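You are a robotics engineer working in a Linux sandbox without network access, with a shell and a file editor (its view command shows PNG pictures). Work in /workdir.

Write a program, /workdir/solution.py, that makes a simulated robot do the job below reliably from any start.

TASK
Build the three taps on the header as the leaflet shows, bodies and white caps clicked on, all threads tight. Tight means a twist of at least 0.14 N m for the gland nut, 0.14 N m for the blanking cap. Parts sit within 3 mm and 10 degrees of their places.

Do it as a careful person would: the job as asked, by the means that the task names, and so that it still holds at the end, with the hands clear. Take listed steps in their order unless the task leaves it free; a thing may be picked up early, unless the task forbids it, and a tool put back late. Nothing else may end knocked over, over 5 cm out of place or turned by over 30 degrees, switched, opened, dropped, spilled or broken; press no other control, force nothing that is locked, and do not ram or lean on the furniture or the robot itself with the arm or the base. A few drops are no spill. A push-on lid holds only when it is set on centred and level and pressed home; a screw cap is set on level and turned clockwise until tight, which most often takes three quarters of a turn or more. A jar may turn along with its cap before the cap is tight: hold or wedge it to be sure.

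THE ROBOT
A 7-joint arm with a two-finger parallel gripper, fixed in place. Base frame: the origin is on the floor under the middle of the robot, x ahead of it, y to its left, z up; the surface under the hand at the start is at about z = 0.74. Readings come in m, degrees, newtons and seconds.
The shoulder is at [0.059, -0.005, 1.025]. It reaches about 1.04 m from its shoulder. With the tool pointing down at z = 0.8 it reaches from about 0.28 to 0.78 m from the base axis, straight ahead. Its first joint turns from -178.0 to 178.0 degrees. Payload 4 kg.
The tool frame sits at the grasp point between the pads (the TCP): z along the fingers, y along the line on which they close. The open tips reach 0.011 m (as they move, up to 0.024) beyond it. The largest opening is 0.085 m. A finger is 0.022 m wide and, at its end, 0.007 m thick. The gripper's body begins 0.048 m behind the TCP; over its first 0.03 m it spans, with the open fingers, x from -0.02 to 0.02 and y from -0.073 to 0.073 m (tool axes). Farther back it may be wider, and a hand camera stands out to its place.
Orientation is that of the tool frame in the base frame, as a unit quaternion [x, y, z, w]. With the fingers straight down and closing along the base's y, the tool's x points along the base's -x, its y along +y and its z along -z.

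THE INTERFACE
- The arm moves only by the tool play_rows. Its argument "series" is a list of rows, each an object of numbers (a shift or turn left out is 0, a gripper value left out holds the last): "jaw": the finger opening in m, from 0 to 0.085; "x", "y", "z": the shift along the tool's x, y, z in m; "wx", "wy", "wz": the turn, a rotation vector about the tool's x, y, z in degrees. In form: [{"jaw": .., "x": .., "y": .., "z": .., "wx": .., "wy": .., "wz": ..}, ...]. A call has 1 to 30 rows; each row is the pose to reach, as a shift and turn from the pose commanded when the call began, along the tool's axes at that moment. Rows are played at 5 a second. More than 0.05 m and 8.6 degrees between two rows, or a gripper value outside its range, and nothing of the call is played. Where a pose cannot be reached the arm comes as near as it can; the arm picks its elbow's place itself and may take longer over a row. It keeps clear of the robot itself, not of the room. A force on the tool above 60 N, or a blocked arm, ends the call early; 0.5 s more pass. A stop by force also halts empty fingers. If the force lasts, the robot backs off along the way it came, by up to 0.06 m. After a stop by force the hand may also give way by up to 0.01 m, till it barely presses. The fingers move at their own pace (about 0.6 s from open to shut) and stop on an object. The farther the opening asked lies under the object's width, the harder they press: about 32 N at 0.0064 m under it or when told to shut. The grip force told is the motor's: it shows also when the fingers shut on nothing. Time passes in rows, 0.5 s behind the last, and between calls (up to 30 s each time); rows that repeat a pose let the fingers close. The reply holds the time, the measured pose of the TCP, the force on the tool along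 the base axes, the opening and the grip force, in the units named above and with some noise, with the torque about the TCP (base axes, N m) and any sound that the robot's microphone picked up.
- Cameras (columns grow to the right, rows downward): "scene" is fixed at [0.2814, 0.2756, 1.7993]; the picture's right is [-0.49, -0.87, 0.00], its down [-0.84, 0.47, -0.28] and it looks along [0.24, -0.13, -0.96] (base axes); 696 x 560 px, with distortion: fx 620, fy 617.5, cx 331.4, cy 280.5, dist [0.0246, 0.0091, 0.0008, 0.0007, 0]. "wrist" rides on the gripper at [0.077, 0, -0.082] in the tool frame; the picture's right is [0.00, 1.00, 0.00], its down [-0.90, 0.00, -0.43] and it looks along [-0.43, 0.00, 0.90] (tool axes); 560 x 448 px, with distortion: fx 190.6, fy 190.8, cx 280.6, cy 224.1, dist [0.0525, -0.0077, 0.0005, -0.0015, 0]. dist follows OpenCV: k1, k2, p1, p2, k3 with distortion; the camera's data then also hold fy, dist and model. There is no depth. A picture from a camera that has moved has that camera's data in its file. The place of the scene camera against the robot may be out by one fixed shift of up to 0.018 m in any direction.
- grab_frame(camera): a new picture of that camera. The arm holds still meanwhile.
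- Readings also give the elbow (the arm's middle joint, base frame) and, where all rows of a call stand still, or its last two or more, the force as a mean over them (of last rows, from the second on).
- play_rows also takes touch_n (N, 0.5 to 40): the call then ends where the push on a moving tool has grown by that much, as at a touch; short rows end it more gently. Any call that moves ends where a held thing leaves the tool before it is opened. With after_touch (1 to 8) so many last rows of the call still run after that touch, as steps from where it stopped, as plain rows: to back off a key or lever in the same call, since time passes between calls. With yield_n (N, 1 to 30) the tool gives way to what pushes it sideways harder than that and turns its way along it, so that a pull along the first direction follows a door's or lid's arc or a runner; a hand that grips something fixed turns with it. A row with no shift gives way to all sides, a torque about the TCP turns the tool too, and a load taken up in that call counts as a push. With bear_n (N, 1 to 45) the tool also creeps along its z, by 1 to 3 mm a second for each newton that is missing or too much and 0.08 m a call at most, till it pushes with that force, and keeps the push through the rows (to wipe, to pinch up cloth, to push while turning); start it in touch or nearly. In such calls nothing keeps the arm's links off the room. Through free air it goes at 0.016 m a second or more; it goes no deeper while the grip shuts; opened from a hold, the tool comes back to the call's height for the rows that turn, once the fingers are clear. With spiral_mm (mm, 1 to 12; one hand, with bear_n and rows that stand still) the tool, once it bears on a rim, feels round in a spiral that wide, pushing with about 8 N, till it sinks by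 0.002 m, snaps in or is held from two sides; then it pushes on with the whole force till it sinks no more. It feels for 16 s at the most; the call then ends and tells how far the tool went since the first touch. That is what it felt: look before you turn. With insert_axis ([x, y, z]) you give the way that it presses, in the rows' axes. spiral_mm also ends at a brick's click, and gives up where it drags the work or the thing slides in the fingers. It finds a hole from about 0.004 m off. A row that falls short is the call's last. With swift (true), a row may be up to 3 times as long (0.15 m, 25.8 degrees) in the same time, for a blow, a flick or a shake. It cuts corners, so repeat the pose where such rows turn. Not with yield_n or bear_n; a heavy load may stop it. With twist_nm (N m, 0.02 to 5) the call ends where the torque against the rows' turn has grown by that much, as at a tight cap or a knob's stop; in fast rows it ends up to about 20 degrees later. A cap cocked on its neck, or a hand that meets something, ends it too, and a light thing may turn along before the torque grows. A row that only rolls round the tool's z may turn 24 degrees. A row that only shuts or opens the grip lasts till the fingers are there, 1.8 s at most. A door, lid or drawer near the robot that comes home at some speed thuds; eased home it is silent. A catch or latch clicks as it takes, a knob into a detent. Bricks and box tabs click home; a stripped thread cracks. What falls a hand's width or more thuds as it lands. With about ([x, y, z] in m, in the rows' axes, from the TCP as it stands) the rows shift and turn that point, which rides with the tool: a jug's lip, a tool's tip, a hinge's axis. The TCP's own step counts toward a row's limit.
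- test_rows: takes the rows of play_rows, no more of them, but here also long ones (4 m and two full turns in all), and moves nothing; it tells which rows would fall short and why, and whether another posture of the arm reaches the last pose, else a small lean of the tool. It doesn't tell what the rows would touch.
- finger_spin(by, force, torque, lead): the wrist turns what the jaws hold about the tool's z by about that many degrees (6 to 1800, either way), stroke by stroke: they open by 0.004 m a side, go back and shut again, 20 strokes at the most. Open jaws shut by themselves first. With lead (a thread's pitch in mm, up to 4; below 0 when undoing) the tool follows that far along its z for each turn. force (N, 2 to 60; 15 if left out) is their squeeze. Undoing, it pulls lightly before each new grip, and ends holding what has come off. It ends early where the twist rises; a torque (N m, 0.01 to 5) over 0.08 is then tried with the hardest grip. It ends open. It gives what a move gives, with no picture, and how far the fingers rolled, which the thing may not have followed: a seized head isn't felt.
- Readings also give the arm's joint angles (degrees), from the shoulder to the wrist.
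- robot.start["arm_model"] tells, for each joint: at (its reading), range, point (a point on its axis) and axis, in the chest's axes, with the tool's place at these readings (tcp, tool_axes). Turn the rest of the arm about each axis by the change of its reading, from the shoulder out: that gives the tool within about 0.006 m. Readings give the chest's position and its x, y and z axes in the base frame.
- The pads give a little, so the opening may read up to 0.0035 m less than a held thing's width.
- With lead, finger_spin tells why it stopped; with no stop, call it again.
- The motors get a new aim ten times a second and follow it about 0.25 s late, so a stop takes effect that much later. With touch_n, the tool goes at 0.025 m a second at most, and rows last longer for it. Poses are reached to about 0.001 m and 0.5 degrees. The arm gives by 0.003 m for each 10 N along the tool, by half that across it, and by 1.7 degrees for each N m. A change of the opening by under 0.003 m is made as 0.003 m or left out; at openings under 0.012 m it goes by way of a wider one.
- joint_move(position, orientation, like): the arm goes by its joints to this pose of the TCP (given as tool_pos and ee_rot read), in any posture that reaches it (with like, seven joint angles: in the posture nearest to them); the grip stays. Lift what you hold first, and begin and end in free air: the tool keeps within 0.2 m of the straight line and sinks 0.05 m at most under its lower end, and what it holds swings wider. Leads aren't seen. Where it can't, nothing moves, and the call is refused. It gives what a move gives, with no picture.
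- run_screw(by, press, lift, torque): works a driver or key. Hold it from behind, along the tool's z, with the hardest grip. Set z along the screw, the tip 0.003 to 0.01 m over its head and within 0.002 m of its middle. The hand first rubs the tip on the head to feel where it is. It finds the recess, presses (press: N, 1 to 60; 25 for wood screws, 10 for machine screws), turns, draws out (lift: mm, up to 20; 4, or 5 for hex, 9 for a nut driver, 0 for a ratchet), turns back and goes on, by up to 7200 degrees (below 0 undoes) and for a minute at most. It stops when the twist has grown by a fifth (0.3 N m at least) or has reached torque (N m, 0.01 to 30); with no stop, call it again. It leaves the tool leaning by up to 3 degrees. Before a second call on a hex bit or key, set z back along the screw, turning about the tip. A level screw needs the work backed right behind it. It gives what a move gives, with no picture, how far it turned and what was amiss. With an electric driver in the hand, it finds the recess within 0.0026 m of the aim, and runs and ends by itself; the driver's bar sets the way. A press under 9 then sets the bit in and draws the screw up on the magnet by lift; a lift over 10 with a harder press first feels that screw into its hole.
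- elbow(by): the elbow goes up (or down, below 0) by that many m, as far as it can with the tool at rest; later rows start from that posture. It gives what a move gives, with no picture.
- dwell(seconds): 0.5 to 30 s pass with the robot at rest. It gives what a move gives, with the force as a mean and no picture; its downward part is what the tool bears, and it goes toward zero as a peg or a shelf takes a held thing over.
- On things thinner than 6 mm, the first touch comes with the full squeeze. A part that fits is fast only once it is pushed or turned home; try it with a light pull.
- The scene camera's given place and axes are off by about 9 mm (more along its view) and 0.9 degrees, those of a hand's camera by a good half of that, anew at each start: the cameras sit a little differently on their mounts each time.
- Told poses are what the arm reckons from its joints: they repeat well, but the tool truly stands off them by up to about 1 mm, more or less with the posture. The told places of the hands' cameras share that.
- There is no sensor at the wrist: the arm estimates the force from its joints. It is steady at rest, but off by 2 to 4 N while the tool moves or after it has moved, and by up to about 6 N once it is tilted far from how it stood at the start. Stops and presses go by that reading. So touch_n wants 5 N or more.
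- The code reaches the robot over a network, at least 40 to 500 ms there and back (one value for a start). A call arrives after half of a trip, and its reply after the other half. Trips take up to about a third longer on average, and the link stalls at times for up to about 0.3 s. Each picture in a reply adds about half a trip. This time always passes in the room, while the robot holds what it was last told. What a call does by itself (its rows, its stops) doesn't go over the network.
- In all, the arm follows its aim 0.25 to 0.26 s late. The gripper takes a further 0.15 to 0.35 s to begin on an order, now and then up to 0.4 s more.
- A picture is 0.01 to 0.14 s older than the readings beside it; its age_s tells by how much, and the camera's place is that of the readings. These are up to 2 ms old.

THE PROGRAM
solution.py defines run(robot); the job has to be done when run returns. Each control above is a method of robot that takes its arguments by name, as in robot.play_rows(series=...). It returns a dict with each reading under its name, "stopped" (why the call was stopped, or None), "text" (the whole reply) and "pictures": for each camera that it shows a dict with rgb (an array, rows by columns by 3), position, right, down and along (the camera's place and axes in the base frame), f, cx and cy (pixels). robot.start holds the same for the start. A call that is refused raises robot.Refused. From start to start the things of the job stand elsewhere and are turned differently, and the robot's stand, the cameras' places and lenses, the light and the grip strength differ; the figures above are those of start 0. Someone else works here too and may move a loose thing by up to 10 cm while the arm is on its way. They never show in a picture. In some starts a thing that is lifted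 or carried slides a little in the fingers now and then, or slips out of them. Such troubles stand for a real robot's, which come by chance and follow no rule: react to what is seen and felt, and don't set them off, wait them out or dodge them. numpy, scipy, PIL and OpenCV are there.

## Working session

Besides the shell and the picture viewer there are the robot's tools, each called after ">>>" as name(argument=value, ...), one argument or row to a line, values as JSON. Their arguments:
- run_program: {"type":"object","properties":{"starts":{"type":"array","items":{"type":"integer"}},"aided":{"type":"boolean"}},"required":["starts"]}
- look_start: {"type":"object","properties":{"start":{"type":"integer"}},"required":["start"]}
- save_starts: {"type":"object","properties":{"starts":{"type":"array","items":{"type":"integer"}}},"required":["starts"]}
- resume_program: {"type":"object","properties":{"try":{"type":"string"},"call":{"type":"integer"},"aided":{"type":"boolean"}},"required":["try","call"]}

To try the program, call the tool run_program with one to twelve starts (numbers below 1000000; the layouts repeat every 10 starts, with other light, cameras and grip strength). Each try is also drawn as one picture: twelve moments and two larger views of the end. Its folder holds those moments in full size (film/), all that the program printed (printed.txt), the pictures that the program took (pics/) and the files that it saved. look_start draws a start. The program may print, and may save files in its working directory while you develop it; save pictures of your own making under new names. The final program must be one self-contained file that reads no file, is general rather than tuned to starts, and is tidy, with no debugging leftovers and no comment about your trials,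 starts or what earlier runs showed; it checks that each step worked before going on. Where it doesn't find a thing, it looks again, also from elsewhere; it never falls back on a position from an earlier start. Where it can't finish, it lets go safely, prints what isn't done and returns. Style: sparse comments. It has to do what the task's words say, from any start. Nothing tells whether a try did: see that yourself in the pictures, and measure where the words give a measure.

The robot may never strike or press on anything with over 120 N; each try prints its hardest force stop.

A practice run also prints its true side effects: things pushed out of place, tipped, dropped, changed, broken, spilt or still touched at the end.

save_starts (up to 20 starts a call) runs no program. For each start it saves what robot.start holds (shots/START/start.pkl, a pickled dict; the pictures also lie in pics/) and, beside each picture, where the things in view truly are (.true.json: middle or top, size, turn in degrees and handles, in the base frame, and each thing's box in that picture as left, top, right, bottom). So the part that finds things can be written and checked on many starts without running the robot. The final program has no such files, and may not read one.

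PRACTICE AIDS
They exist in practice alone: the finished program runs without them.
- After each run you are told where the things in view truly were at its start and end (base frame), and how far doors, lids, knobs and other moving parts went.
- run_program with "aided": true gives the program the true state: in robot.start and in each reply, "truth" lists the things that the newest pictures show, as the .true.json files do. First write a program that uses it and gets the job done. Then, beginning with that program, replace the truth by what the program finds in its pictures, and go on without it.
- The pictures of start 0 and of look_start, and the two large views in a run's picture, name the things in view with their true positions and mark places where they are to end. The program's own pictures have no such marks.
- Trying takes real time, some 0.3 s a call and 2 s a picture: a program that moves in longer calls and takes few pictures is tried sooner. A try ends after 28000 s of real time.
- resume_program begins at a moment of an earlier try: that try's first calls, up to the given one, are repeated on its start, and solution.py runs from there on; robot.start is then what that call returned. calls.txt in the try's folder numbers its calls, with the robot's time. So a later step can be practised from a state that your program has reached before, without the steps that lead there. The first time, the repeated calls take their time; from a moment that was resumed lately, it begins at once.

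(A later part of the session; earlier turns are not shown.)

>>> run_program(
  starts=[40,41,42,43,44,45,46,47,48,49,33,31],
  aided=true,
)

```text
start 40: the program ran to its end; ended at 1500 s after 663 calls; force stops 0; side effects: none; picture: runs/019_start40/film.png
truly, at the start (base frame, m): tap header middle [0.529, 0.141, 0.775], turned -11.0 degrees; outlet seal middle [0.525, 0.482, 0.748], turned -90.0 degrees; tap spindle middle [0.52, -0.08, 0.772], turned -90.0 degrees; red wing handle middle [0.787, -0.116, 0.751], turned 153.0 degrees; outlet seal middle [0.525, 0.402, 0.748], turned -90.0 degrees; tap spindle middle [0.52, -0.16, 0.772], turned -90.0 degrees; blue wing handle middle [0.646, -0.201, 0.751], turned 22.0 degrees; outlet seal middle [0.525, 0.322, 0.748], turned -90.0 degrees; tap spindle middle [0.52, -0.24, 0.772], turned -90.0 degrees; orange wing handle middle [0.706, -0.082, 0.751], turned 165.0 degrees; tap body middle [0.746, 0.341, 0.769], turned 66.0 degrees; gland nut middle [0.796, 0.009, 0.748], turned -120.0 degrees; handle cap middle [0.65, -0.135, 0.751], turned -168.0 degrees; tap body middle [0.592, 0.551, 0.769], turned 89.0 degrees; gland nut middle [0.794, -0.186, 0.752], turned 148.0 degrees; handle cap middle [0.718, -0.036, 0.747], turned 170.0 degrees
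truly, at the end (base frame, m): tap header middle [0.529, 0.141, 0.775], turned -11.0 degrees; outlet seal middle [0.501, 0.163, 0.79], turned -104.0 degrees; red wing handle middle [0.426, 0.177, 0.856], turned 169.0 degrees; outlet seal middle [0.426, 0.178, 0.79], turned -50.0 degrees; blue wing handle middle [0.5, 0.162, 0.856], turned -11.0 degrees; outlet seal middle [0.574, 0.147, 0.79], turned -15.0 degrees; orange wing handle middle [0.575, 0.147, 0.856], turned 169.0 degrees; tap body middle [0.422, 0.157, 0.819], turned -11.0 degrees; gland nut middle [0.5, 0.162, 0.841], turned -102.0 degrees; handle cap middle [0.426, 0.177, 0.871], turned -137.0 degrees; tap body middle [0.496, 0.142, 0.819], turned -11.0 degrees; gland nut middle [0.426, 0.177, 0.841], turned 136.0 degrees; handle cap middle [0.575, 0.147, 0.871], turned -111.0 degrees; tap body middle [0.571, 0.127, 0.819], turned -11.0 degrees; gland nut middle [0.575, 0.147, 0.841], turned -49.0 degrees; handle cap middle [0.5, 0.162, 0.871], turned 44.0 degrees

start 41: the program ran to its end; ended at 1251 s after 538 calls; force stops 0; side effects: none; picture: runs/019_start41/film.png
truly, at the start (base frame, m): tap header middle [0.575, 0.17, 0.775], turned -90.0 degrees; outlet seal middle [0.525, 0.532, 0.748], turned -90.0 degrees; tap spindle middle [0.52, -0.03, 0.772], turned -90.0 degrees; red wing handle middle [0.701, 0.056, 0.747], turned 64.0 degrees; outlet seal middle [0.525, 0.452, 0.748], turned -90.0 degrees; tap spindle middle [0.52, -0.11, 0.772], turned -90.0 degrees; blue wing handle middle [0.757, -0.122, 0.751], turned 173.0 degrees; outlet seal middle [0.525, 0.372, 0.748], turned -90.0 degrees; tap spindle middle [0.52, -0.19, 0.772], turned -90.0 degrees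; orange wing handle middle [0.639, -0.106, 0.751], turned 142.0 degrees; tap body middle [0.557, 0.603, 0.769], turned -129.0 degrees; gland nut middle [0.617, -0.2, 0.752], turned 177.0 degrees; handle cap middle [0.769, 0.015, 0.747], turned 23.0 degrees; tap body middle [0.722, 0.564, 0.769], turned -7.0 degrees; gland nut middle [0.694, -0.181, 0.752], turned -142.0 degrees; handle cap middle [0.77, -0.074, 0.751], turned 62.0 degrees
truly, at the end (base frame, m): tap header middle [0.575, 0.17, 0.775], turned -90.0 degrees; outlet seal middle [0.59, 0.278, 0.79], turned -140.0 degrees; tap spindle middle [0.52, -0.03, 0.772], turned -90.0 degrees; red wing handle middle [0.701, 0.056, 0.747], turned 64.0 degrees; outlet seal middle [0.589, 0.202, 0.79], turned -139.0 degrees; tap spindle middle [0.52, -0.11, 0.772], turned -90.0 degrees; blue wing handle middle [0.757, -0.122, 0.751], turned 173.0 degrees; outlet seal middle [0.59, 0.126, 0.79], turned -115.0 degrees; tap spindle middle [0.52, -0.19, 0.772], turned -90.0 degrees; orange wing handle middle [0.639, -0.106, 0.751], turned 142.0 degrees; tap body middle [0.569, 0.278, 0.819], turned -90.0 degrees; gland nut middle [0.617, -0.2, 0.752], turned 177.0 degrees; handle cap middle [0.769, 0.015, 0.747], turned 23.0 degrees; tap body middle [0.594, 0.106, 0.82], turned 10.0 degrees; gland nut middle [0.694, -0.181, 0.752], turned -142.0 degrees; handle cap middle [0.77, -0.074, 0.751], turned 62.0 degrees

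start 42: the program ran to its end; ended at 1535 s after 679 calls; force stops 0; side effects: none; picture: runs/019_start42/film.png
truly, at the start (base frame, m): tap header middle [0.575, -0.03, 0.775], turned -90.0 degrees; outlet seal middle [0.517, 0.331, 0.748], turned -89.0 degrees; tap spindle middle [0.52, -0.23, 0.772], turned -90.0 degrees; red wing handle middle [0.776, -0.135, 0.747], turned -153.0 degrees; outlet seal middle [0.519, 0.251, 0.748], turned -89.0 degrees; tap spindle middle [0.52, -0.31, 0.772], turned -90.0 degrees; blue wing handle middle [0.721, -0.271, 0.751], turned 19.0 degrees; outlet seal middle [0.521, 0.171, 0.748], turned -89.0 degrees; tap spindle middle [0.52, -0.39, 0.772], turned -90.0 degrees; orange wing handle middle [0.791, -0.223, 0.751], turned 12.0 degrees; tap body middle [0.684, 0.37, 0.769], turned 42.0 degrees; gland nut middle [0.699, -0.383, 0.752], turned 76.0 degrees; handle cap middle [0.785, -0.291, 0.751], turned -139.0 degrees; tap body middle [0.604, 0.261, 0.769], turned 21.0 degrees; gland nut middle [0.65, -0.317, 0.752], turned -173.0 degrees; handle cap middle [0.695, -0.141, 0.747], turned 158.0 degrees
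truly, at the end (base frame, m): tap header middle [0.575, -0.03, 0.775], turned -90.0 degrees; outlet seal middle [0.59, -0.073, 0.79], turned -114.0 degrees; red wing handle middle [0.59, 0.078, 0.856], turned 90.0 degrees; outlet seal middle [0.59, 0.078, 0.79], turned -116.0 degrees; blue wing handle middle [0.59, 0.002, 0.856], turned -90.0 degrees; outlet seal middle [0.59, 0.002, 0.79], turned -114.0 degrees; orange wing handle middle [0.59, -0.074, 0.856], turned -90.0 degrees; tap body middle [0.569, 0.078, 0.819], turned -90.0 degrees; gland nut middle [0.59, 0.002, 0.841], turned 46.0 degrees; handle cap middle [0.59, 0.078, 0.871], turned 161.0 degrees; tap body middle [0.569, 0.002, 0.819], turned -90.0 degrees; gland nut middle [0.59, 0.078, 0.841], turned -158.0 degrees; handle cap middle [0.59, 0.002, 0.871], turned 172.0 degrees; tap body middle [0.569, -0.074, 0.819], turned -90.0 degrees; gland nut middle [0.59, -0.074, 0.841], turned 115.0 degrees; handle cap middle [0.59, -0.074, 0.871], turned -171.0 degrees

start 43: the program ran to its end; ended at 1453 s after 714 calls; force stops 0; side effects: none; picture: runs/019_start43/film.png
truly, at the start (base frame, m): tap header middle [0.636, -0.09, 0.775], turned -20.0 degrees; outlet seal middle [0.524, 0.238, 0.748], turned -91.0 degrees; tap spindle middle [0.52, -0.33, 0.772], turned -90.0 degrees; red wing handle middle [0.69, -0.237, 0.747], turned 98.0 degrees; outlet seal middle [0.522, 0.158, 0.748], turned -91.0 degrees; tap spindle middle [0.52, -0.41, 0.772], turned -90.0 degrees; blue wing handle middle [0.74, -0.442, 0.751], turned 27.0 degrees; outlet seal middle [0.52, 0.078, 0.748], turned -91.0 degrees; tap spindle middle [0.52, -0.49, 0.772], turned -90.0 degrees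; orange wing handle middle [0.636, -0.48, 0.751], turned 123.0 degrees; tap body middle [0.713, 0.268, 0.769], turned -148.0 degrees; gland nut middle [0.747, -0.317, 0.752], turned -95.0 degrees; handle cap middle [0.75, -0.253, 0.747], turned -102.0 degrees; tap body middle [0.625, 0.16, 0.769], turned -11.0 degrees; gland nut middle [0.58, -0.41, 0.752], turned -90.0 degrees; handle cap middle [0.58, -0.348, 0.751], turned -110.0 degrees
truly, at the end (base frame, m): tap header middle [0.636, -0.09, 0.775], turned -20.0 degrees; red wing handle middle [0.54, -0.039, 0.856], turned 160.0 degrees; outlet seal middle [0.611, -0.064, 0.79], turned -101.0 degrees; blue wing handle middle [0.611, -0.065, 0.856], turned -20.0 degrees; outlet seal middle [0.683, -0.09, 0.79], turned -56.0 degrees; orange wing handle middle [0.683, -0.09, 0.856], turned 160.0 degrees; tap body middle [0.533, -0.059, 0.819], turned -17.0 degrees; gland nut middle [0.683, -0.091, 0.841], turned -24.0 degrees; handle cap middle [0.683, -0.09, 0.872], turned -91.0 degrees; tap body middle [0.676, -0.11, 0.819], turned -19.0 degrees; gland nut middle [0.611, -0.065, 0.841], turned -65.0 degrees; handle cap middle [0.611, -0.065, 0.871], turned -83.0 degrees; tap body middle [0.604, -0.085, 0.819], turned -19.0 degrees; gland nut middle [0.54, -0.039, 0.841], turned 126.0 degrees; handle cap middle [0.54, -0.039, 0.871], turned 134.0 degrees; blanking cap middle [0.746, -0.114, 0.805], turned 165.0 degrees

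start 44: the program ran to its end; ended at 1358 s after 615 calls; force stops 0; side effects: none; picture: runs/019_start44/film.png
truly, at the start (base frame, m): tap header middle [0.575, -0.03, 0.775], turned -90.0 degrees; outlet seal middle [0.525, 0.332, 0.748], turned -90.0 degrees; tap spindle middle [0.52, -0.23, 0.772], turned -90.0 degrees; red wing handle middle [0.679, -0.398, 0.751], turned -106.0 degrees; outlet seal middle [0.525, 0.252, 0.748], turned -90.0 degrees; tap spindle middle [0.52, -0.31, 0.772], turned -90.0 degrees; blue wing handle middle [0.58, -0.324, 0.751], turned -86.0 degrees; outlet seal middle [0.525, 0.172, 0.748], turned -90.0 degrees; tap spindle middle [0.52, -0.39, 0.772], turned -90.0 degrees; orange wing handle middle [0.609, -0.401, 0.751], turned 115.0 degrees; tap body middle [0.703, 0.342, 0.769], turned -59.0 degrees; gland nut middle [0.734, -0.148, 0.748], turned 83.0 degrees; handle cap middle [0.659, -0.244, 0.751], turned -78.0 degrees; tap body middle [0.601, 0.245, 0.769], turned -75.0 degrees; gland nut middle [0.727, -0.086, 0.748], turned 134.0 degrees; handle cap middle [0.754, -0.403, 0.751], turned -78.0 degrees
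truly, at the end (base frame, m): tap header middle [0.575, -0.03, 0.775], turned -90.0 degrees; outlet seal middle [0.589, -0.074, 0.79], turned -166.0 degrees; red wing handle middle [0.59, 0.078, 0.856], turned -90.0 degrees; outlet seal middle [0.59, 0.078, 0.79], turned -94.0 degrees; blue wing handle middle [0.59, 0.002, 0.856], turned -90.0 degrees; orange wing handle middle [0.59, -0.074, 0.856], turned 90.0 degrees; tap body middle [0.569, 0.078, 0.819], turned -89.0 degrees; gland nut middle [0.59, -0.074, 0.841], turned 83.0 degrees; handle cap middle [0.59, 0.002, 0.871], turned -48.0 degrees; tap body middle [0.569, 0.002, 0.819], turned -90.0 degrees; gland nut middle [0.59, 0.002, 0.841], turned 148.0 degrees; handle cap middle [0.59, -0.074, 0.871], turned -124.0 degrees; tap body middle [0.569, -0.074, 0.819], turned -90.0 degrees; gland nut middle [0.59, 0.078, 0.841], turned 173.0 degrees; handle cap middle [0.59, 0.078, 0.871], turned -10.0 degrees; blanking cap middle [0.59, -0.142, 0.805], turned -120.0 degrees

start 45: the program ran to its end; ended at 1320 s after 600 calls; force stops 0; side effects: none; picture: runs/019_start45/film.png
truly, at the start (base frame, m): tap header middle [0.573, -0.132, 0.775], turned -90.0 degrees; outlet seal middle [0.521, 0.251, 0.748], turned -91.0 degrees; tap spindle middle [0.52, -0.33, 0.772], turned -90.0 degrees; red wing handle middle [0.764, -0.484, 0.751], turned 162.0 degrees; outlet seal middle [0.52, 0.171, 0.748], turned -91.0 degrees; tap spindle middle [0.52, -0.41, 0.772], turned -90.0 degrees; blue wing handle middle [0.703, -0.251, 0.747], turned 153.0 degrees; outlet seal middle [0.519, 0.091, 0.748], turned -91.0 degrees; tap spindle middle [0.52, -0.49, 0.772], turned -90.0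 degrees; orange wing handle middle [0.638, -0.404, 0.751], turned 82.0 degrees; tap body middle [0.722, 0.13, 0.769], turned 16.0 degrees; gland nut middle [0.767, -0.39, 0.752], turned -173.0 degrees; handle cap middle [0.704, -0.184, 0.747], turned -103.0 degrees; tap body middle [0.596, 0.158, 0.769], turned -127.0 degrees; gland nut middle [0.67, -0.334, 0.752], turned -1.0 degrees; handle cap middle [0.74, -0.435, 0.751], turned -123.0 degrees
truly, at the end (base frame, m): tap header middle [0.573, -0.132, 0.775], turned -90.0 degrees; outlet seal middle [0.588, -0.024, 0.79], turned -109.0 degrees; red wing handle middle [0.588, -0.024, 0.856], turned 90.0 degrees; outlet seal middle [0.588, -0.176, 0.79], turned -142.0 degrees; blue wing handle middle [0.588, -0.1, 0.856], turned 90.0 degrees; outlet seal middle [0.588, -0.1, 0.79], turned -86.0 degrees; orange wing handle middle [0.588, -0.176, 0.856], turned 90.0 degrees; tap body middle [0.567, -0.024, 0.819], turned -90.0 degrees; gland nut middle [0.588, -0.1, 0.841], turned 127.0 degrees; handle cap middle [0.588, -0.176, 0.871], turned -103.0 degrees; tap body middle [0.567, -0.176, 0.819], turned -90.0 degrees; gland nut middle [0.588, -0.024, 0.841], turned 13.0 degrees; handle cap middle [0.588, -0.024, 0.871], turned 177.0 degrees; tap body middle [0.567, -0.1, 0.819], turned -90.0 degrees; gland nut middle [0.588, -0.176, 0.841], turned -75.0 degrees; handle cap middle [0.588, -0.1, 0.871], turned 121.0 degrees

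start 46: the program ran to its end; ended at 1864 s after 787 calls; force stops 0; side effects: none; picture: runs/019_start46/film.png
truly, at the start (base frame, m): tap header middle [0.659, 0.003, 0.775], turned -5.0 degrees; outlet seal middle [0.495, 0.335, 0.748], turned -87.0 degrees; tap spindle middle [0.52, -0.23, 0.772], turned -90.0 degrees; red wing handle middle [0.751, -0.115, 0.747], turned 115.0 degrees; outlet seal middle [0.5, 0.256, 0.748], turned -87.0 degrees; tap spindle middle [0.52, -0.31, 0.772], turned -90.0 degrees; blue wing handle middle [0.734, -0.339, 0.751], turned 121.0 degrees; outlet seal middle [0.505, 0.176, 0.748], turned -87.0 degrees; tap spindle middle [0.52, -0.39, 0.772], turned -90.0 degrees; orange wing handle middle [0.64, -0.23, 0.751], turned -90.0 degrees; tap body middle [0.632, 0.365, 0.769], turned 75.0 degrees; gland nut middle [0.58, -0.23, 0.752], turned -90.0 degrees; handle cap middle [0.7, -0.143, 0.747], turned -148.0 degrees; tap body middle [0.605, 0.225, 0.77], turned 164.0 degrees; gland nut middle [0.636, -0.391, 0.752], turned -122.0 degrees; handle cap middle [0.586, -0.32, 0.751], turned 131.0 degrees
truly, at the end (base frame, m): tap header middle [0.659, 0.003, 0.775], turned -5.0 degrees; red wing handle middle [0.553, 0.027, 0.856], turned 175.0 degrees; outlet seal middle [0.704, 0.014, 0.79], turned -85.0 degrees; blue wing handle middle [0.628, 0.02, 0.856], turned 175.0 degrees; outlet seal middle [0.628, 0.021, 0.79], turned -178.0 degrees; orange wing handle middle [0.704, 0.014, 0.856], turned -5.0 degrees; tap body middle [0.55, 0.006, 0.819], turned -5.0 degrees; gland nut middle [0.704, 0.014, 0.841], turned -20.0 degrees; handle cap middle [0.704, 0.014, 0.871], turned -138.0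 degrees; tap body middle [0.703, -0.007, 0.819], turned -1.0 degrees; gland nut middle [0.628, 0.021, 0.841], turned -82.0 degrees; handle cap middle [0.628, 0.02, 0.871], turned 172.0 degrees; tap body middle [0.626, 0.0, 0.819], turned -5.0 degrees; gland nut middle [0.552, 0.027, 0.841], turned 17.0 degrees; handle cap middle [0.552, 0.027, 0.871], turned 166.0 degrees; blanking cap middle [0.771, 0.009, 0.805], turned -171.0 degrees

start 47: the program ran to its end; ended at 1409 s after 585 calls; force stops 0; side effects: none; picture: runs/019_start47/film.png
truly, at the start (base frame, m): tap header middle [0.628, 0.024, 0.775], turned -3.0 degrees; outlet seal middle [0.517, 0.375, 0.748], turned -88.0 degrees; tap spindle middle [0.52, -0.18, 0.772], turned -90.0 degrees; red wing handle middle [0.684, -0.33, 0.751], turned -90.0 degrees; outlet seal middle [0.52, 0.295, 0.748], turned -88.0 degrees; tap spindle middle [0.52, -0.26, 0.772], turned -90.0 degrees; blue wing handle middle [0.739, -0.262, 0.751], turned 110.0 degrees; outlet seal middle [0.523, 0.215, 0.748], turned -88.0 degrees; tap spindle middle [0.52, -0.34, 0.772], turned -90.0 degrees; orange wing handle middle [0.715, -0.194, 0.751], turned 14.0 degrees; tap body middle [0.607, 0.443, 0.769], turned -100.0 degrees; gland nut middle [0.635, -0.341, 0.752], turned 71.0 degrees; handle cap middle [0.794, -0.336, 0.751], turned -26.0 degrees; tap body middle [0.72, 0.37, 0.769], turned 94.0 degrees; gland nut middle [0.58, -0.26, 0.752], turned -90.0 degrees; handle cap middle [0.606, -0.207, 0.751], turned -2.0 degrees
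truly, at the end (base frame, m): tap header middle [0.628, 0.024, 0.775], turned -3.0 degrees; outlet seal middle [0.521, 0.045, 0.79], turned -56.0 degrees; red wing handle middle [0.521, 0.045, 0.856], turned -3.0 degrees; outlet seal middle [0.597, 0.041, 0.79], turned -139.0 degrees; blue wing handle middle [0.597, 0.041, 0.856], turned 177.0 degrees; outlet seal middle [0.673, 0.036, 0.79], turned -178.0 degrees; orange wing handle middle [0.673, 0.037, 0.856], turned -3.0 degrees; tap body middle [0.596, 0.02, 0.819], turned -3.0 degrees; gland nut middle [0.597, 0.041, 0.841], turned 114.0 degrees; handle cap middle [0.521, 0.045, 0.871], turned -28.0 degrees; tap body middle [0.52, 0.024, 0.819], turned -3.0 degrees; gland nut middle [0.521, 0.045, 0.841], turned -62.0 degrees; handle cap middle [0.673, 0.036, 0.871], turned 25.0 degrees; tap body middle [0.672, 0.016, 0.819], turned -3.0 degrees; gland nut middle [0.673, 0.037, 0.841], turned 161.0 degrees; handle cap middle [0.597, 0.041, 0.871], turned 72.0 degrees

start 48: the program ran to its end; ended at 1459 s after 711 calls; force stops 0; side effects: none; picture: runs/019_start48/film.png
truly, at the start (base frame, m): tap header middle [0.575, 0.12, 0.775], turned -90.0 degrees; outlet seal middle [0.515, 0.488, 0.748], turned -88.0 degrees; tap spindle middle [0.52, -0.08, 0.772], turned -90.0 degrees; red wing handle middle [0.725, -0.134, 0.751], turned -82.0 degrees; outlet seal middle [0.518, 0.408, 0.748], turned -88.0 degrees; tap spindle middle [0.52, -0.16, 0.772], turned -90.0 degrees; blue wing handle middle [0.685, 0.051, 0.747], turned -74.0 degrees; outlet seal middle [0.522, 0.328, 0.748], turned -88.0 degrees; tap spindle middle [0.52, -0.24, 0.772], turned -90.0 degrees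; orange wing handle middle [0.788, -0.102, 0.751], turned 73.0 degrees; tap body middle [0.601, 0.51, 0.77], turned 58.0 degrees; gland nut middle [0.605, -0.137, 0.752], turned 63.0 degrees; handle cap middle [0.728, 0.041, 0.747], turned -48.0 degrees; tap body middle [0.746, 0.498, 0.769], turned 62.0 degrees; gland nut middle [0.683, -0.211, 0.752], turned -179.0 degrees; handle cap middle [0.791, 0.046, 0.747], turned 25.0 degrees
truly, at the end (base frame, m): tap header middle [0.575, 0.12, 0.775], turned -90.0 degrees; outlet seal middle [0.59, 0.151, 0.79], turned -131.0 degrees; red wing handle middle [0.59, 0.228, 0.856], turned -90.0 degrees; outlet seal middle [0.59, 0.229, 0.79], turned -122.0 degrees; blue wing handle middle [0.59, 0.152, 0.856], turned -90.0 degrees; outlet seal middle [0.59, 0.076, 0.79], turned -113.0 degrees; orange wing handle middle [0.59, 0.076, 0.856], turned 90.0 degrees; tap body middle [0.569, 0.228, 0.819], turned -91.0 degrees; gland nut middle [0.59, 0.152, 0.841], turned 93.0 degrees; handle cap middle [0.59, 0.076, 0.871], turned -49.0 degrees; tap body middle [0.569, 0.152, 0.819], turned -89.0 degrees; gland nut middle [0.59, 0.076, 0.841], turned 64.0 degrees; handle cap middle [0.59, 0.152, 0.871], turned -67.0 degrees; tap body middle [0.569, 0.076, 0.819], turned -90.0 degrees; gland nut middle [0.59, 0.228, 0.841], turned -34.0 degrees; handle cap middle [0.59, 0.228, 0.871], turned 133.0 degrees

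start 49: the program ran to its end; ended at 1606 s after 677 calls; force stops 0; side effects: none; picture: runs/019_start49/film.png
truly, at the start (base frame, m): tap header middle [0.575, -0.03, 0.775], turned -90.0 degrees; outlet seal middle [0.521, 0.339, 0.748], turned -92.0 degrees; tap spindle middle [0.52, -0.23, 0.772], turned -90.0 degrees; red wing handle middle [0.79, -0.272, 0.751], turned 140.0 degrees; outlet seal middle [0.519, 0.259, 0.748], turned -92.0 degrees; tap spindle middle [0.52, -0.31, 0.772], turned -90.0 degrees; blue wing handle middle [0.711, -0.32, 0.751], turned 176.0 degrees; outlet seal middle [0.517, 0.179, 0.748], turned -92.0 degrees; tap spindle middle [0.52, -0.39, 0.772], turned -90.0 degrees; orange wing handle middle [0.574, -0.311, 0.751], turned 37.0 degrees; tap body middle [0.655, 0.378, 0.769], turned 6.0 degrees; gland nut middle [0.698, -0.13, 0.748], turned 6.0 degrees; handle cap middle [0.751, -0.125, 0.747], turned -176.0 degrees; tap body middle [0.751, 0.216, 0.769], turned 130.0 degrees; gland nut middle [0.786, -0.363, 0.752], turned -166.0 degrees; handle cap middle [0.785, -0.121, 0.747], turned -176.0 degrees
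truly, at the end (base frame, m): tap header middle [0.575, -0.03, 0.775], turned -90.0 degrees; outlet seal middle [0.59, -0.074, 0.79], turned -150.0 degrees; red wing handle middle [0.59, 0.078, 0.856], turned 90.0 degrees; outlet seal middle [0.59, 0.078, 0.79], turned -116.0 degrees; blue wing handle middle [0.59, 0.002, 0.856], turned 89.0 degrees; outlet seal middle [0.59, 0.002, 0.79], turned -120.0 degrees; orange wing handle middle [0.59, -0.074, 0.856], turned 90.0 degrees; tap body middle [0.569, 0.078, 0.819], turned -90.0 degrees; gland nut middle [0.59, -0.074, 0.841], turned 5.0 degrees; handle cap middle [0.59, 0.002, 0.871], turned -176.0 degrees; tap body middle [0.569, 0.002, 0.819], turned -90.0 degrees; gland nut middle [0.59, 0.078, 0.841], turned 112.0 degrees; handle cap middle [0.59, 0.078, 0.871], turned 124.0 degrees; tap body middle [0.569, -0.074, 0.819], turned -90.0 degrees; gland nut middle [0.59, 0.002, 0.841], turned 18.0 degrees; handle cap middle [0.59, -0.074, 0.871], turned -160.0 degrees

start 33: the program ran to its end; ended at 1364 s after 637 calls; force stops 0; side effects: none; picture: runs/019_start33/film.png
truly, at the start (base frame, m): tap header middle [0.636, -0.09, 0.775], turned -20.0 degrees; outlet seal middle [0.524, 0.238, 0.748], turned -91.0 degrees; tap spindle middle [0.52, -0.33, 0.772], turned -90.0 degrees; red wing handle middle [0.69, -0.237, 0.747], turned 98.0 degrees; outlet seal middle [0.522, 0.158, 0.748], turned -91.0 degrees; tap spindle middle [0.52, -0.41, 0.772], turned -90.0 degrees; blue wing handle middle [0.74, -0.442, 0.751], turned 27.0 degrees; outlet seal middle [0.52, 0.078, 0.748], turned -91.0 degrees; tap spindle middle [0.52, -0.49, 0.772], turned -90.0 degrees;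 orange wing handle middle [0.636, -0.48, 0.751], turned 123.0 degrees; tap body middle [0.713, 0.268, 0.769], turned -148.0 degrees; gland nut middle [0.747, -0.317, 0.752], turned -95.0 degrees; handle cap middle [0.75, -0.253, 0.747], turned -102.0 degrees; tap body middle [0.625, 0.16, 0.769], turned -11.0 degrees; gland nut middle [0.58, -0.41, 0.752], turned -90.0 degrees; handle cap middle [0.58, -0.348, 0.751], turned -110.0 degrees
truly, at the end (base frame, m): tap header middle [0.636, -0.09, 0.775], turned -20.0 degrees; outlet seal middle [0.611, -0.065, 0.79], turned -121.0 degrees; red wing handle middle [0.54, -0.039, 0.856], turned 160.0 degrees; outlet seal middle [0.682, -0.091, 0.79], turned -120.0 degrees; blue wing handle middle [0.611, -0.065, 0.856], turned -20.0 degrees; orange wing handle middle [0.683, -0.091, 0.856], turned 160.0 degrees; tap body middle [0.533, -0.059, 0.819], turned -20.0 degrees; gland nut middle [0.683, -0.091, 0.841], turned -45.0 degrees; handle cap middle [0.611, -0.065, 0.871], turned -92.0 degrees; tap body middle [0.604, -0.085, 0.819], turned -20.0 degrees; gland nut middle [0.611, -0.065, 0.841], turned -65.0 degrees; handle cap middle [0.682, -0.091, 0.871], turned -85.0 degrees; tap body middle [0.675, -0.111, 0.819], turned -20.0 degrees; gland nut middle [0.54, -0.039, 0.841], turned 126.0 degrees; handle cap middle [0.54, -0.039, 0.871], turned 134.0 degrees; blanking cap middle [0.747, -0.114, 0.805], turned 165.0 degrees

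start 31: the program ran to its end; ended at 1539 s after 817 calls; force stops 0; side effects: none; picture: runs/019_start31/film.png
truly, at the start (base frame, m): tap header middle [0.575, 0.17, 0.775], turned -90.0 degrees; outlet seal middle [0.525, 0.532, 0.748], turned -90.0 degrees; tap spindle middle [0.52, -0.03, 0.772], turned -90.0 degrees; red wing handle middle [0.701, 0.056, 0.747], turned 64.0 degrees; outlet seal middle [0.525, 0.452, 0.748], turned -90.0 degrees; tap spindle middle [0.52, -0.11, 0.772], turned -90.0 degrees; blue wing handle middle [0.757, -0.122, 0.751], turned 173.0 degrees; outlet seal middle [0.525, 0.372, 0.748], turned -90.0 degrees; tap spindle middle [0.52, -0.19, 0.772], turned -90.0 degrees; orange wing handle middle [0.639, -0.106, 0.751], turned 142.0 degrees; tap body middle [0.557, 0.603, 0.769], turned -129.0 degrees; gland nut middle [0.617, -0.2, 0.752], turned 177.0 degrees; handle cap middle [0.769, 0.015, 0.747], turned 23.0 degrees; tap body middle [0.722, 0.564, 0.769], turned -7.0 degrees; gland nut middle [0.694, -0.181, 0.752], turned -142.0 degrees; handle cap middle [0.77, -0.074, 0.751], turned 62.0 degrees
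truly, at the end (base frame, m): tap header middle [0.575, 0.17, 0.775], turned -90.0 degrees; outlet seal middle [0.59, 0.202, 0.79], turned -146.0 degrees; red wing handle middle [0.59, 0.278, 0.856], turned 90.0 degrees; outlet seal middle [0.59, 0.279, 0.79], turned -128.0 degrees; blue wing handle middle [0.59, 0.202, 0.856], turned 90.0 degrees; outlet seal middle [0.589, 0.127, 0.79], turned -91.0 degrees; tap spindle middle [0.59, 0.126, 0.843], turned -180.0 degrees; orange wing handle middle [0.59, 0.126, 0.856], turned 90.0 degrees; tap body middle [0.569, 0.202, 0.819], turned -90.0 degrees; gland nut middle [0.59, 0.278, 0.841], turned -138.0 degrees; handle cap middle [0.59, 0.278, 0.871], turned -142.0 degrees; tap body middle [0.569, 0.278, 0.819], turned -90.0 degrees; gland nut middle [0.59, 0.126, 0.841], turned -112.0 degrees; handle cap middle [0.59, 0.202, 0.871], turned 67.0 degrees; tap body middle [0.569, 0.126, 0.819], turned -91.0 degrees; gland nut middle [0.59, 0.202, 0.841], turned 8.0 degrees
```

```bash
cd /workdir/dev; ./sm 019 140 | grep -v -e calibrated -e '^LAST' | sed 's/step =========== //' | uniq -c | cut -c5- | head -120
```

```text
  1 #### /workdir/runs/019_start31
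  1   body on the HOT outlet t=155 #92
  1 body on the HOT outlet: the body is no longer there
  1   spindle on the HOT outlet t=378 #213
  1 spindle on the HOT outlet: the fingers missed the spindle
  1   white cap on the HOT outlet t=1035 #507
  1 white cap on the HOT outlet: something is in the way of the hand
  1   white cap on the RINSE outlet t=1159 #577
  1     # 593 ['heard: thud']
  1 white cap on the RINSE outlet: it is not on the outlet
  1 white cap on the RINSE outlet: no white cap is to be seen
  1   trouble t=1230 #627 p=[450.2 429.6 964.7] psi=0 F=[-0.   1.3 -0.9] Mz=-0.07 op=0.0 gf=27.0 heard: thud
  1 white cap on the RINSE outlet: no white cap is to be seen
  1   trouble t=1280 #659 p=[448.9 430.  964.6] psi=-0 F=[-0.2  0.3 -1.4] Mz=0.09 op=0.0 gf=29.8 heard: thud
  1 white cap on the RINSE outlet: no white cap is to be seen
  1   trouble t=1329 #690 p=[450.7 429.9 965.4] psi=-0 F=[-0.9  1.3 -0.7] Mz=-0.07 op=0.0 gf=30.4 heard: thud
  1 white cap on the RINSE outlet: no white cap is to be seen
  1   trouble t=1378 #721 p=[449.6 429.7 965.4] psi=0 F=[ 0.1  0.  -1.3] Mz=0.03 op=0.0 gf=31.0 heard: thud
  1 white cap on the RINSE outlet: no white cap is to be seen
  1   trouble t=1427 #752 p=[449.5 429.9 964.6] psi=-0 F=[ 0.8  0.5 -1.6] Mz=-0.05 op=0.0 gf=30.2 heard: thud
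  1 white cap on the RINSE outlet: no white cap is to be seen
  1   trouble t=1476 #783 p=[450.6 430.  966.1] psi=-0 F=[-0.4  0.7 -1.2] Mz=-0.01 op=0.0 gf=30.5 heard: thud
  1 white cap on the RINSE outlet: no white cap is to be seen
  1   trouble t=1525 #814 p=[450.1 429.5 965.2] psi=0 F=[ 0.4 -0.3 -1. ] Mz=0.15 op=0.0 gf=30.1 heard: thud
  1 Stopped: the white cap on the RINSE outlet could not be fitted
  1 Not done: white cap on the RINSE outlet; blanking cap on the spare outlet
  1 #### /workdir/runs/019_start33
  1   blanking cap on the spare outlet t=1106 #513
  1 The three taps are built and the spare outlet is capped.
  1 #### /workdir/runs/019_start40
  1   orange handle on the RINSE outlet t=1025 #439
  1 orange handle on the RINSE outlet: the orange handle is no longer there
  1   blanking cap on the spare outlet t=1265 #561
  1 The three taps are built and the spare outlet is capped.
  1 #### /workdir/runs/019_start41
  1   body on the HOT outlet t=183 #98
  1 body on the HOT outlet: the body is no longer there
  1   body on the RINSE outlet t=327 #169
  4 body on the RINSE outlet: the body is no longer there
  4 body on the RINSE outlet: it does not go home
  1 Stopped: the body on the RINSE outlet could not be fitted
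  1 Not done: body on the RINSE outlet; spindle on the HOT outlet; spindle on the COLD outlet; spindle on the RINSE outlet; gland nut on the HOT
  1 #### /workdir/runs/019_start42
  1   body on the RINSE outlet t=275 #138
  1 body on the RINSE outlet: the body is no longer there
  1   blanking cap on the spare outlet t=1314 #589
  1 The three taps are built and the spare outlet is capped.
  1 #### /workdir/runs/019_start43
  1   seal on the HOT outlet t=56 #35
  1   set down t=130 #70 p=[ 427.4 -134.6  770.1] psi=-30 F=[ 0.8 -1.8 -0.2] Mz=-0.04 op=10.8 gf=25.5  room=80.00
  1 seal on the HOT outlet: it is not on the outlet
  1   blue handle on the COLD outlet t=975 #463
  2 blue handle on the COLD outlet: the blue handle is no longer there
  1   blanking cap on the spare outlet t=1268 #631
  1 The three taps are built and the spare outlet is capped.
  1 #### /workdir/runs/019_start44
  1   spindle on the HOT outlet t=305 #166
  1 spindle on the HOT outlet: the spindle is no longer there
  1   spindle on the RINSE outlet t=424 #224
  1 spindle on the RINSE outlet: the spindle is no longer there
  1   blanking cap on the spare outlet t=1176 #542
  1 The three taps are built and the spare outlet is capped.
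  1 #### /workdir/runs/019_start45
  1   spindle on the RINSE outlet t=370 #202
  1 spindle on the RINSE outlet: the fingers missed the spindle
  1   blanking cap on the spare outlet t=1135 #527
  1 The three taps are built and the spare outlet is capped.
  1 #### /workdir/runs/019_start46
  1   seal on the HOT outlet t=68 #35
  1     # 46 STOP stopped in row 12: the held thing left the tool; the commanded pose is now the measured one
  1     # 46 ['heard: thud']
  1 seal on the HOT outlet: stopped in row 12: the held thing left the tool; the commanded pose is now the measured one
  1   trouble t=111 #46 p=[545.8  34.6 853.6] psi=-6 F=[-2.2  2.1 -0.3] Mz=0.08 op=3.2 gf=0.0 heard: thud
  1 seal on the HOT outlet: it is not on the outlet
  1   seal on the RINSE outlet t=285 #125
  1 seal on the RINSE outlet: the fingers missed the seal
  1 seal on the RINSE outlet: something is in the way of the fingers
  1 seal on the RINSE outlet: the fingers missed it
  1   spindle on the RINSE outlet t=836 #374
  1 spindle on the RINSE outlet: something is in the way of the fingers
  1   blanking cap on the spare outlet t=1671 #716
  1 The three taps are built and the spare outlet is capped.
  1 #### /workdir/runs/019_start47
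  1   blanking cap on the spare outlet t=1215 #514
  1 The three taps are built and the spare outlet is capped.
  1 #### /workdir/runs/019_start48
  1   gland nut on the RINSE outlet t=806 #399
  1 gland nut on the RINSE outlet: the gland nut is no longer there
  1   blanking cap on the spare outlet t=1267 #628
  1 The three taps are built and the spare outlet is capped.
  1 #### /workdir/runs/019_start49
  1   spindle on the COLD outlet t=407 #194
  1 spindle on the COLD outlet: the spindle is no longer there
  1   blue handle on the COLD outlet t=1083 #443
  1 blue handle on the COLD outlet: the blue handle is no longer there
  1   blanking cap on the spare outlet t=1375 #584
  1 The three taps are built and the spare outlet is capped.
```

```bash
cd /workdir/dev; ./st 019 41 'body on the HOT' 80 175 | grep -v -e '^  header' -e '^  click' | head -62; echo; ./st 019 31 'white cap on the HOT' 30 175
```

```text
  step =========== body on the HOT outlet t=183 #98
  sight #100 -0.00[724.  581.8 739.5] 0.06[748.  607.  743.5]
body on the HOT outlet: the body is no longer there
  trouble t=188 #100 p=[734.6 585.4 834.1] psi=30 F=[-0.1 -0.  -0.3] Mz=0.09 op=45.6 gf=0.2 
  stock #120 bod0.74(725,584) bod0.66(573,589) bod0.64(650,371) bla0.75(622,460) red0.53(701,55) blu0.57(756,-123) ora0.52(638,-107) spi0.38(519,-190) spi0.38(520,-110) spi0.3
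  sight #123 0.76[572.9 589.7 743.5] 0.76[572.9 589.7 743.5] 0.09[601.9 550.3 739.5]
  plan cost 2.7 psi 51 lean 15 w 27 crowd 0.0
  pick #129 0.59 [572.9 589.5 743.5  -0.    0.  140.8] TRUE[557. 603. 769.] y-129.0 t0
  gripped t=257 #132 p=[571.  586.6 808.9] psi=51 F=[0.4 0.9 0.5] Mz=0.07 op=26.8 gf=40.4 
  stands #135 psi 90 dH [0.1 0.5] 0.33 mid [590.1 276.7 850.4] TRUE[569. 277. 851.] y-90.0 t0
  touch t=268 #137 p=[590.1 273.9 860.3] psi=90 F=[-0.5  1.2  2. ] Mz=-0.16 op=26.8 gf=40.8  short=-0.09 off [0.3 0.2]
  inspect #141 0.67 gap 1.2 turn 0.2 tilt 0 TRUE[569. 278. 820.] y-90.0 t0
    # 143 ['heard: snap']
  inspect #146 0.68 gap 0.5 turn -0.1 tilt 0 TRUE[569. 278. 819.] y-90.0 t0
  step =========== body on the COLD outlet t=287 #146
  sight #148 0.78[650.1 371.7 743.5] 0.78[650.1 371.7 743.5] 0.06[629.  357.3 739.5]
  plan cost 0.4 psi -70 lean 0 w 27 crowd 0.0
  pick #152 0.62 [650.1 371.6 743.5  -0.   -0.  179.9] 
  gripped t=301 #155 p=[649.5 372.  806.3] psi=-70 F=[0.1 0.8 1.7] Mz=-0.11 op=26.0 gf=40.5 
  stands #158 psi -70 dH [-0.2  0.4] 0.56 mid [589.3 201.1 850.4] 
  touch t=313 #160 p=[589.8 201.8 857.9] psi=-70 F=[-0.6  0.4  1.5] Mz=-0.09 op=26.0 gf=40.8  short=0.10 off [0.2 0.1]
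  inspect #164 0.61 gap 1.0 turn 0.3 tilt 0 
    # 166 ['heard: snap']
  inspect #169 0.60 gap 0.9 turn 0.4 tilt 0 
  step =========== body on the RINSE outlet t=327 #169
  sight #171 0.00[724.  582.5 739.5] 0.02[753.  604.5 739.5]
body on the RINSE outlet: the body is no longer there
  trouble t=333 #171 p=[736.6 586.4 833.8] psi=30 F=[-0.3  0.  -1.6] Mz=0.04 op=45.6 gf=0.0 heard: snap
  stock #191 bod0.69(725,584) bla0.72(622,459) red0.54(701,55) blu0.57(756,-123) ora0.52(638,-106) spi0.39(520,-110) spi0.35(520,-190) spi0.33(519,-30) gla0.74(616,-200) gla0.
  sight #194 -0.00[725.1 585.1 739.5]
body on the RINSE outlet: the body is no longer there
  trouble t=388 #194 p=[732.7 590.5 834.5] psi=60 F=[-0.1 -0.2 -0.5] Mz=0.22 op=0.0 gf=33.8 heard: snap
  stock #214 bod0.71(725,584) bla0.72(622,459) red0.54(701,55) blu0.57(757,-122) ora0.51(639,-106) spi0.38(520,-190) spi0.36(520,-30) spi0.35(520,-110) gla0.73(617,-200) gla0.
  sight #216 -0.00[725.7 585.6 739.5]
body on the RINSE outlet: the body is no longer there
  trouble t=447 #216 p=[733.  591.5 833.3] psi=60 F=[-0.6 -0.1 -1.2] Mz=0.05 op=0.0 gf=33.2 heard: snap
  stock #236 bod0.74(725,584) bla0.74(622,459) red0.54(701,56) blu0.56(756,-122) ora0.53(638,-106) spi0.39(520,-190) spi0.38(520,-110) spi0.37(519,-30) gla0.74(616,-200) gla0.
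  sight #239 -0.00[724.6 583.2 739.5]
body on the RINSE outlet: the body is no longer there
  trouble t=507 #239 p=[731.9 590.9 834.5] psi=60 F=[-0.6  0.5 -0.9] Mz=-0.1 op=0.0 gf=34.0 heard: snap
  stock #259 bod0.74(725,583) bla0.74(622,459) red0.54(701,56) blu0.56(757,-122) ora0.52(639,-106) spi0.38(520,-190) spi0.36(520,-110) spi0.33(520,-30) gla0.75(616,-200) gla0.
  sight #261 0.62[724.8 584.6 743.5] 0.06[735.  612.1 743.5] 0.02[758.1 592.6 739.5]
  plan cost 3.6 psi 39 lean 35 w 27 crowd 0.0
  pick #267 0.56 [724.6 584.5 743.5   0.    0.  -76.4] TRUE[722. 564. 769.] y-7.0 t0
  gripped t=578 #270 p=[718.6 579.9 808.4] psi=43 F=[-0.1 -0.5 -0.5] Mz=0.0 op=25.6 gf=40.5 
  stands #273 psi -60 dH [0.7 0.1] 0.42 mid [590.1 124.3 849.8] TRUE[572. 132. 850.] y-114.0 t1
  touch t=590 #275 p=[585.9 132.4 860.3] psi=-60 F=[1.3 0.4 0.6] Mz=-0.28 op=25.6 gf=40.2  short=0.40 off [-0.   0.6]
  inspect #279 0.48 gap 6.2 turn -82.3 tilt 0 TRUE[570. 136. 820.] y-114.0 t4
  inspect #289 0.64 gap 2.4 turn 99.9 tilt 0 TRUE[594. 106. 820.] y10.0 t0
  inspect #297 0.65 gap 1.6 turn 100.6 tilt 0 TRUE[594. 106. 820.] y11.0 t0
  inspect #305 0.63 gap 1.8 turn 100.8 tilt 0 TRUE[594. 106. 820.] y11.0 t0
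  inspect #313 0.62 gap 2.1 turn 100.7 tilt 0 TRUE[594. 106. 820.] y11.0 t0
body on the RINSE outlet: it does not go home
  trouble t=695 #319 p=[589.5 124.9 890.6] psi=-90 F=[ 1.4  1.4 -0.3] Mz=-0.15 op=36.5 gf=0.1 
  stock #339 bla0.74(622,459) red0.53(701,56) blu0.56(756,-122) ora0.53(638,-106) spi0.38(520,-110) spi0.36(520,-190) spi0.36(520,-30) gla0.74(616,-200) gla0.72(693,-181) gla0
  stock #351 bla0.75(622,460) red0.53(701,56) blu0.56(756,-122) ora0.52(638,-106) spi0.42(519,-110) spi0.38(519,-30) spi0.38(519,-190) gla0.72(616,-200) gla0.70(792,-167) gla0
  inspect #353 0.64 gap 2.2 turn 100.3 tilt 0 TRUE[594. 106. 820.] y10.0 t0
  inspect #361 0.63 gap 1.9 turn 101.0 tilt 0 TRUE[594. 106. 820.] y11.0 t0
  inspect #369 0.64 gap 2.2 turn 101.5 tilt 0 TRUE[594. 106. 820.] y12.0 t0
  inspect #377 0.64 gap 2.0 turn 100.5 tilt 0 TRUE[594. 106. 820.] y11.0 t0
  inspect #385 0.65 gap 2.0 turn 100.5 tilt 0 TRUE[594. 106. 820.] y10.0 t0
body on the RINSE outlet: it does not go home

  step =========== white cap on the HOT outlet t=1035 #507
  sight #509 0.88[770.1 -73.5 743.9] 0.88[770.1 -73.5 743.9] 0.10[766.8 -57.2 743.9]
  plan cost 0.7 psi -80 lean -0 w 17 crowd 0.0
white cap on the HOT outlet: something is in the way of the hand
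  trouble t=1043 #511 p=[769.6 -73.7 799.7] psi=-80 F=[ 0.8  1.  -3.3] Mz=-0.09 op=27.2 gf=0.1 
  header #519 [590.  202.6 809.9   0.   -0.  -90.1] d [-0.2 -0.1  0. ] 0.60
  stock #531 bla0.76(622,460) whi0.78(770,-74) whi0.71(769,15) whi0.49(679,124)
  sight #533 0.47[768.9  15.7 743.9] 0.47[768.9  15.7 743.9] 0.22[738.7   8.8 743.9]
  plan cost 4.8 psi 90 lean -0 w 17 crowd 2.5
  pick #537 0.65 [769.1  15.3 739.9  -0.   -0.    0. ] TRUE[769.  15. 747.] y23.0 t0
  gripped t=1095 #540 p=[769.3  21.1 766.9] psi=90 F=[ 0.6  0.1 -0.4] Mz=0.01 op=16.6 gf=37.8 
  stands #543 psi -75 dH [-0.1  0.1] 0.56 mid [590.  278.8 893.4] TRUE[590. 278. 894.] y-141.0 t0
  touch t=1108 #545 p=[591.9 273.  891.1] psi=-75 F=[-0.6 -0.3  1.7] Mz=0.01 op=16.6 gf=37.8  short=-0.80 off [ 0.4 -0. ]
  inspect #549 0.75 gap 2.1 turn -0.0 tilt 0 TRUE[590. 278. 872.] y-142.0 t0
    # 551 ['heard: snap']
  click t=1120 #551 p=[590.7 279.  901.6] psi=-90 F=[0.9 0.7 1.9] Mz=0.08 op=0.0 gf=28.3 heard: snap short=0.66
  inspect #554 0.71 gap 0.2 turn -0.0 tilt 0 TRUE[590. 278. 871.] y-142.0 t0
  step =========== white cap on the COLD outlet t=1122 #554
  sight #556 0.89[770.4 -73.5 743.9] 0.89[770.4 -73.5 743.9] 0.03[798.5 -87.8 739.9]
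  plan cost 0.7 psi -80 lean 0 w 17 crowd 0.0
  pick #560 0.59 [770.2 -73.6 743.9   0.    0.    0. ] TRUE[770. -74. 751.] y62.0 t0
  gripped t=1135 #563 p=[770.5 -73.7 771.5] psi=-80 F=[-0.5  1.5 -0.9] Mz=-0.12 op=16.6 gf=25.9 
  stands #566 psi -80 dH [-0.1 -0.1] 0.53 mid [589.9 202.9 894.7] TRUE[590. 203. 895.] y66.0 t0
  touch t=1146 #568 p=[590.8 202.4 892.3] psi=-80 F=[-0.2 -0.8  0.9] Mz=0.07 op=16.6 gf=25.1  short=-0.20 off [ 0.8 -0.1]
  inspect #572 0.63 gap 2.0 turn 0.0 tilt 0 TRUE[590. 202. 872.] y67.0 t0
    # 574 ['heard: snap']
  click t=1156 #574 p=[591.1 203.3 901.6] psi=-90 F=[0.9 0.5 1. ] Mz=0.01 op=0.0 gf=27.9 heard: snap short=0.66
  inspect #577 0.62 gap 0.8 turn 0.0 tilt 0 TRUE[590. 202. 871.] y67.0 t0
  step =========== white cap on the RINSE outlet t=1159 #577
  sight #579 0.57[678.8 124.8 739.9] 0.56[681.4 125.7 743.9] 0.12[646.5 109.9 743.9]
```

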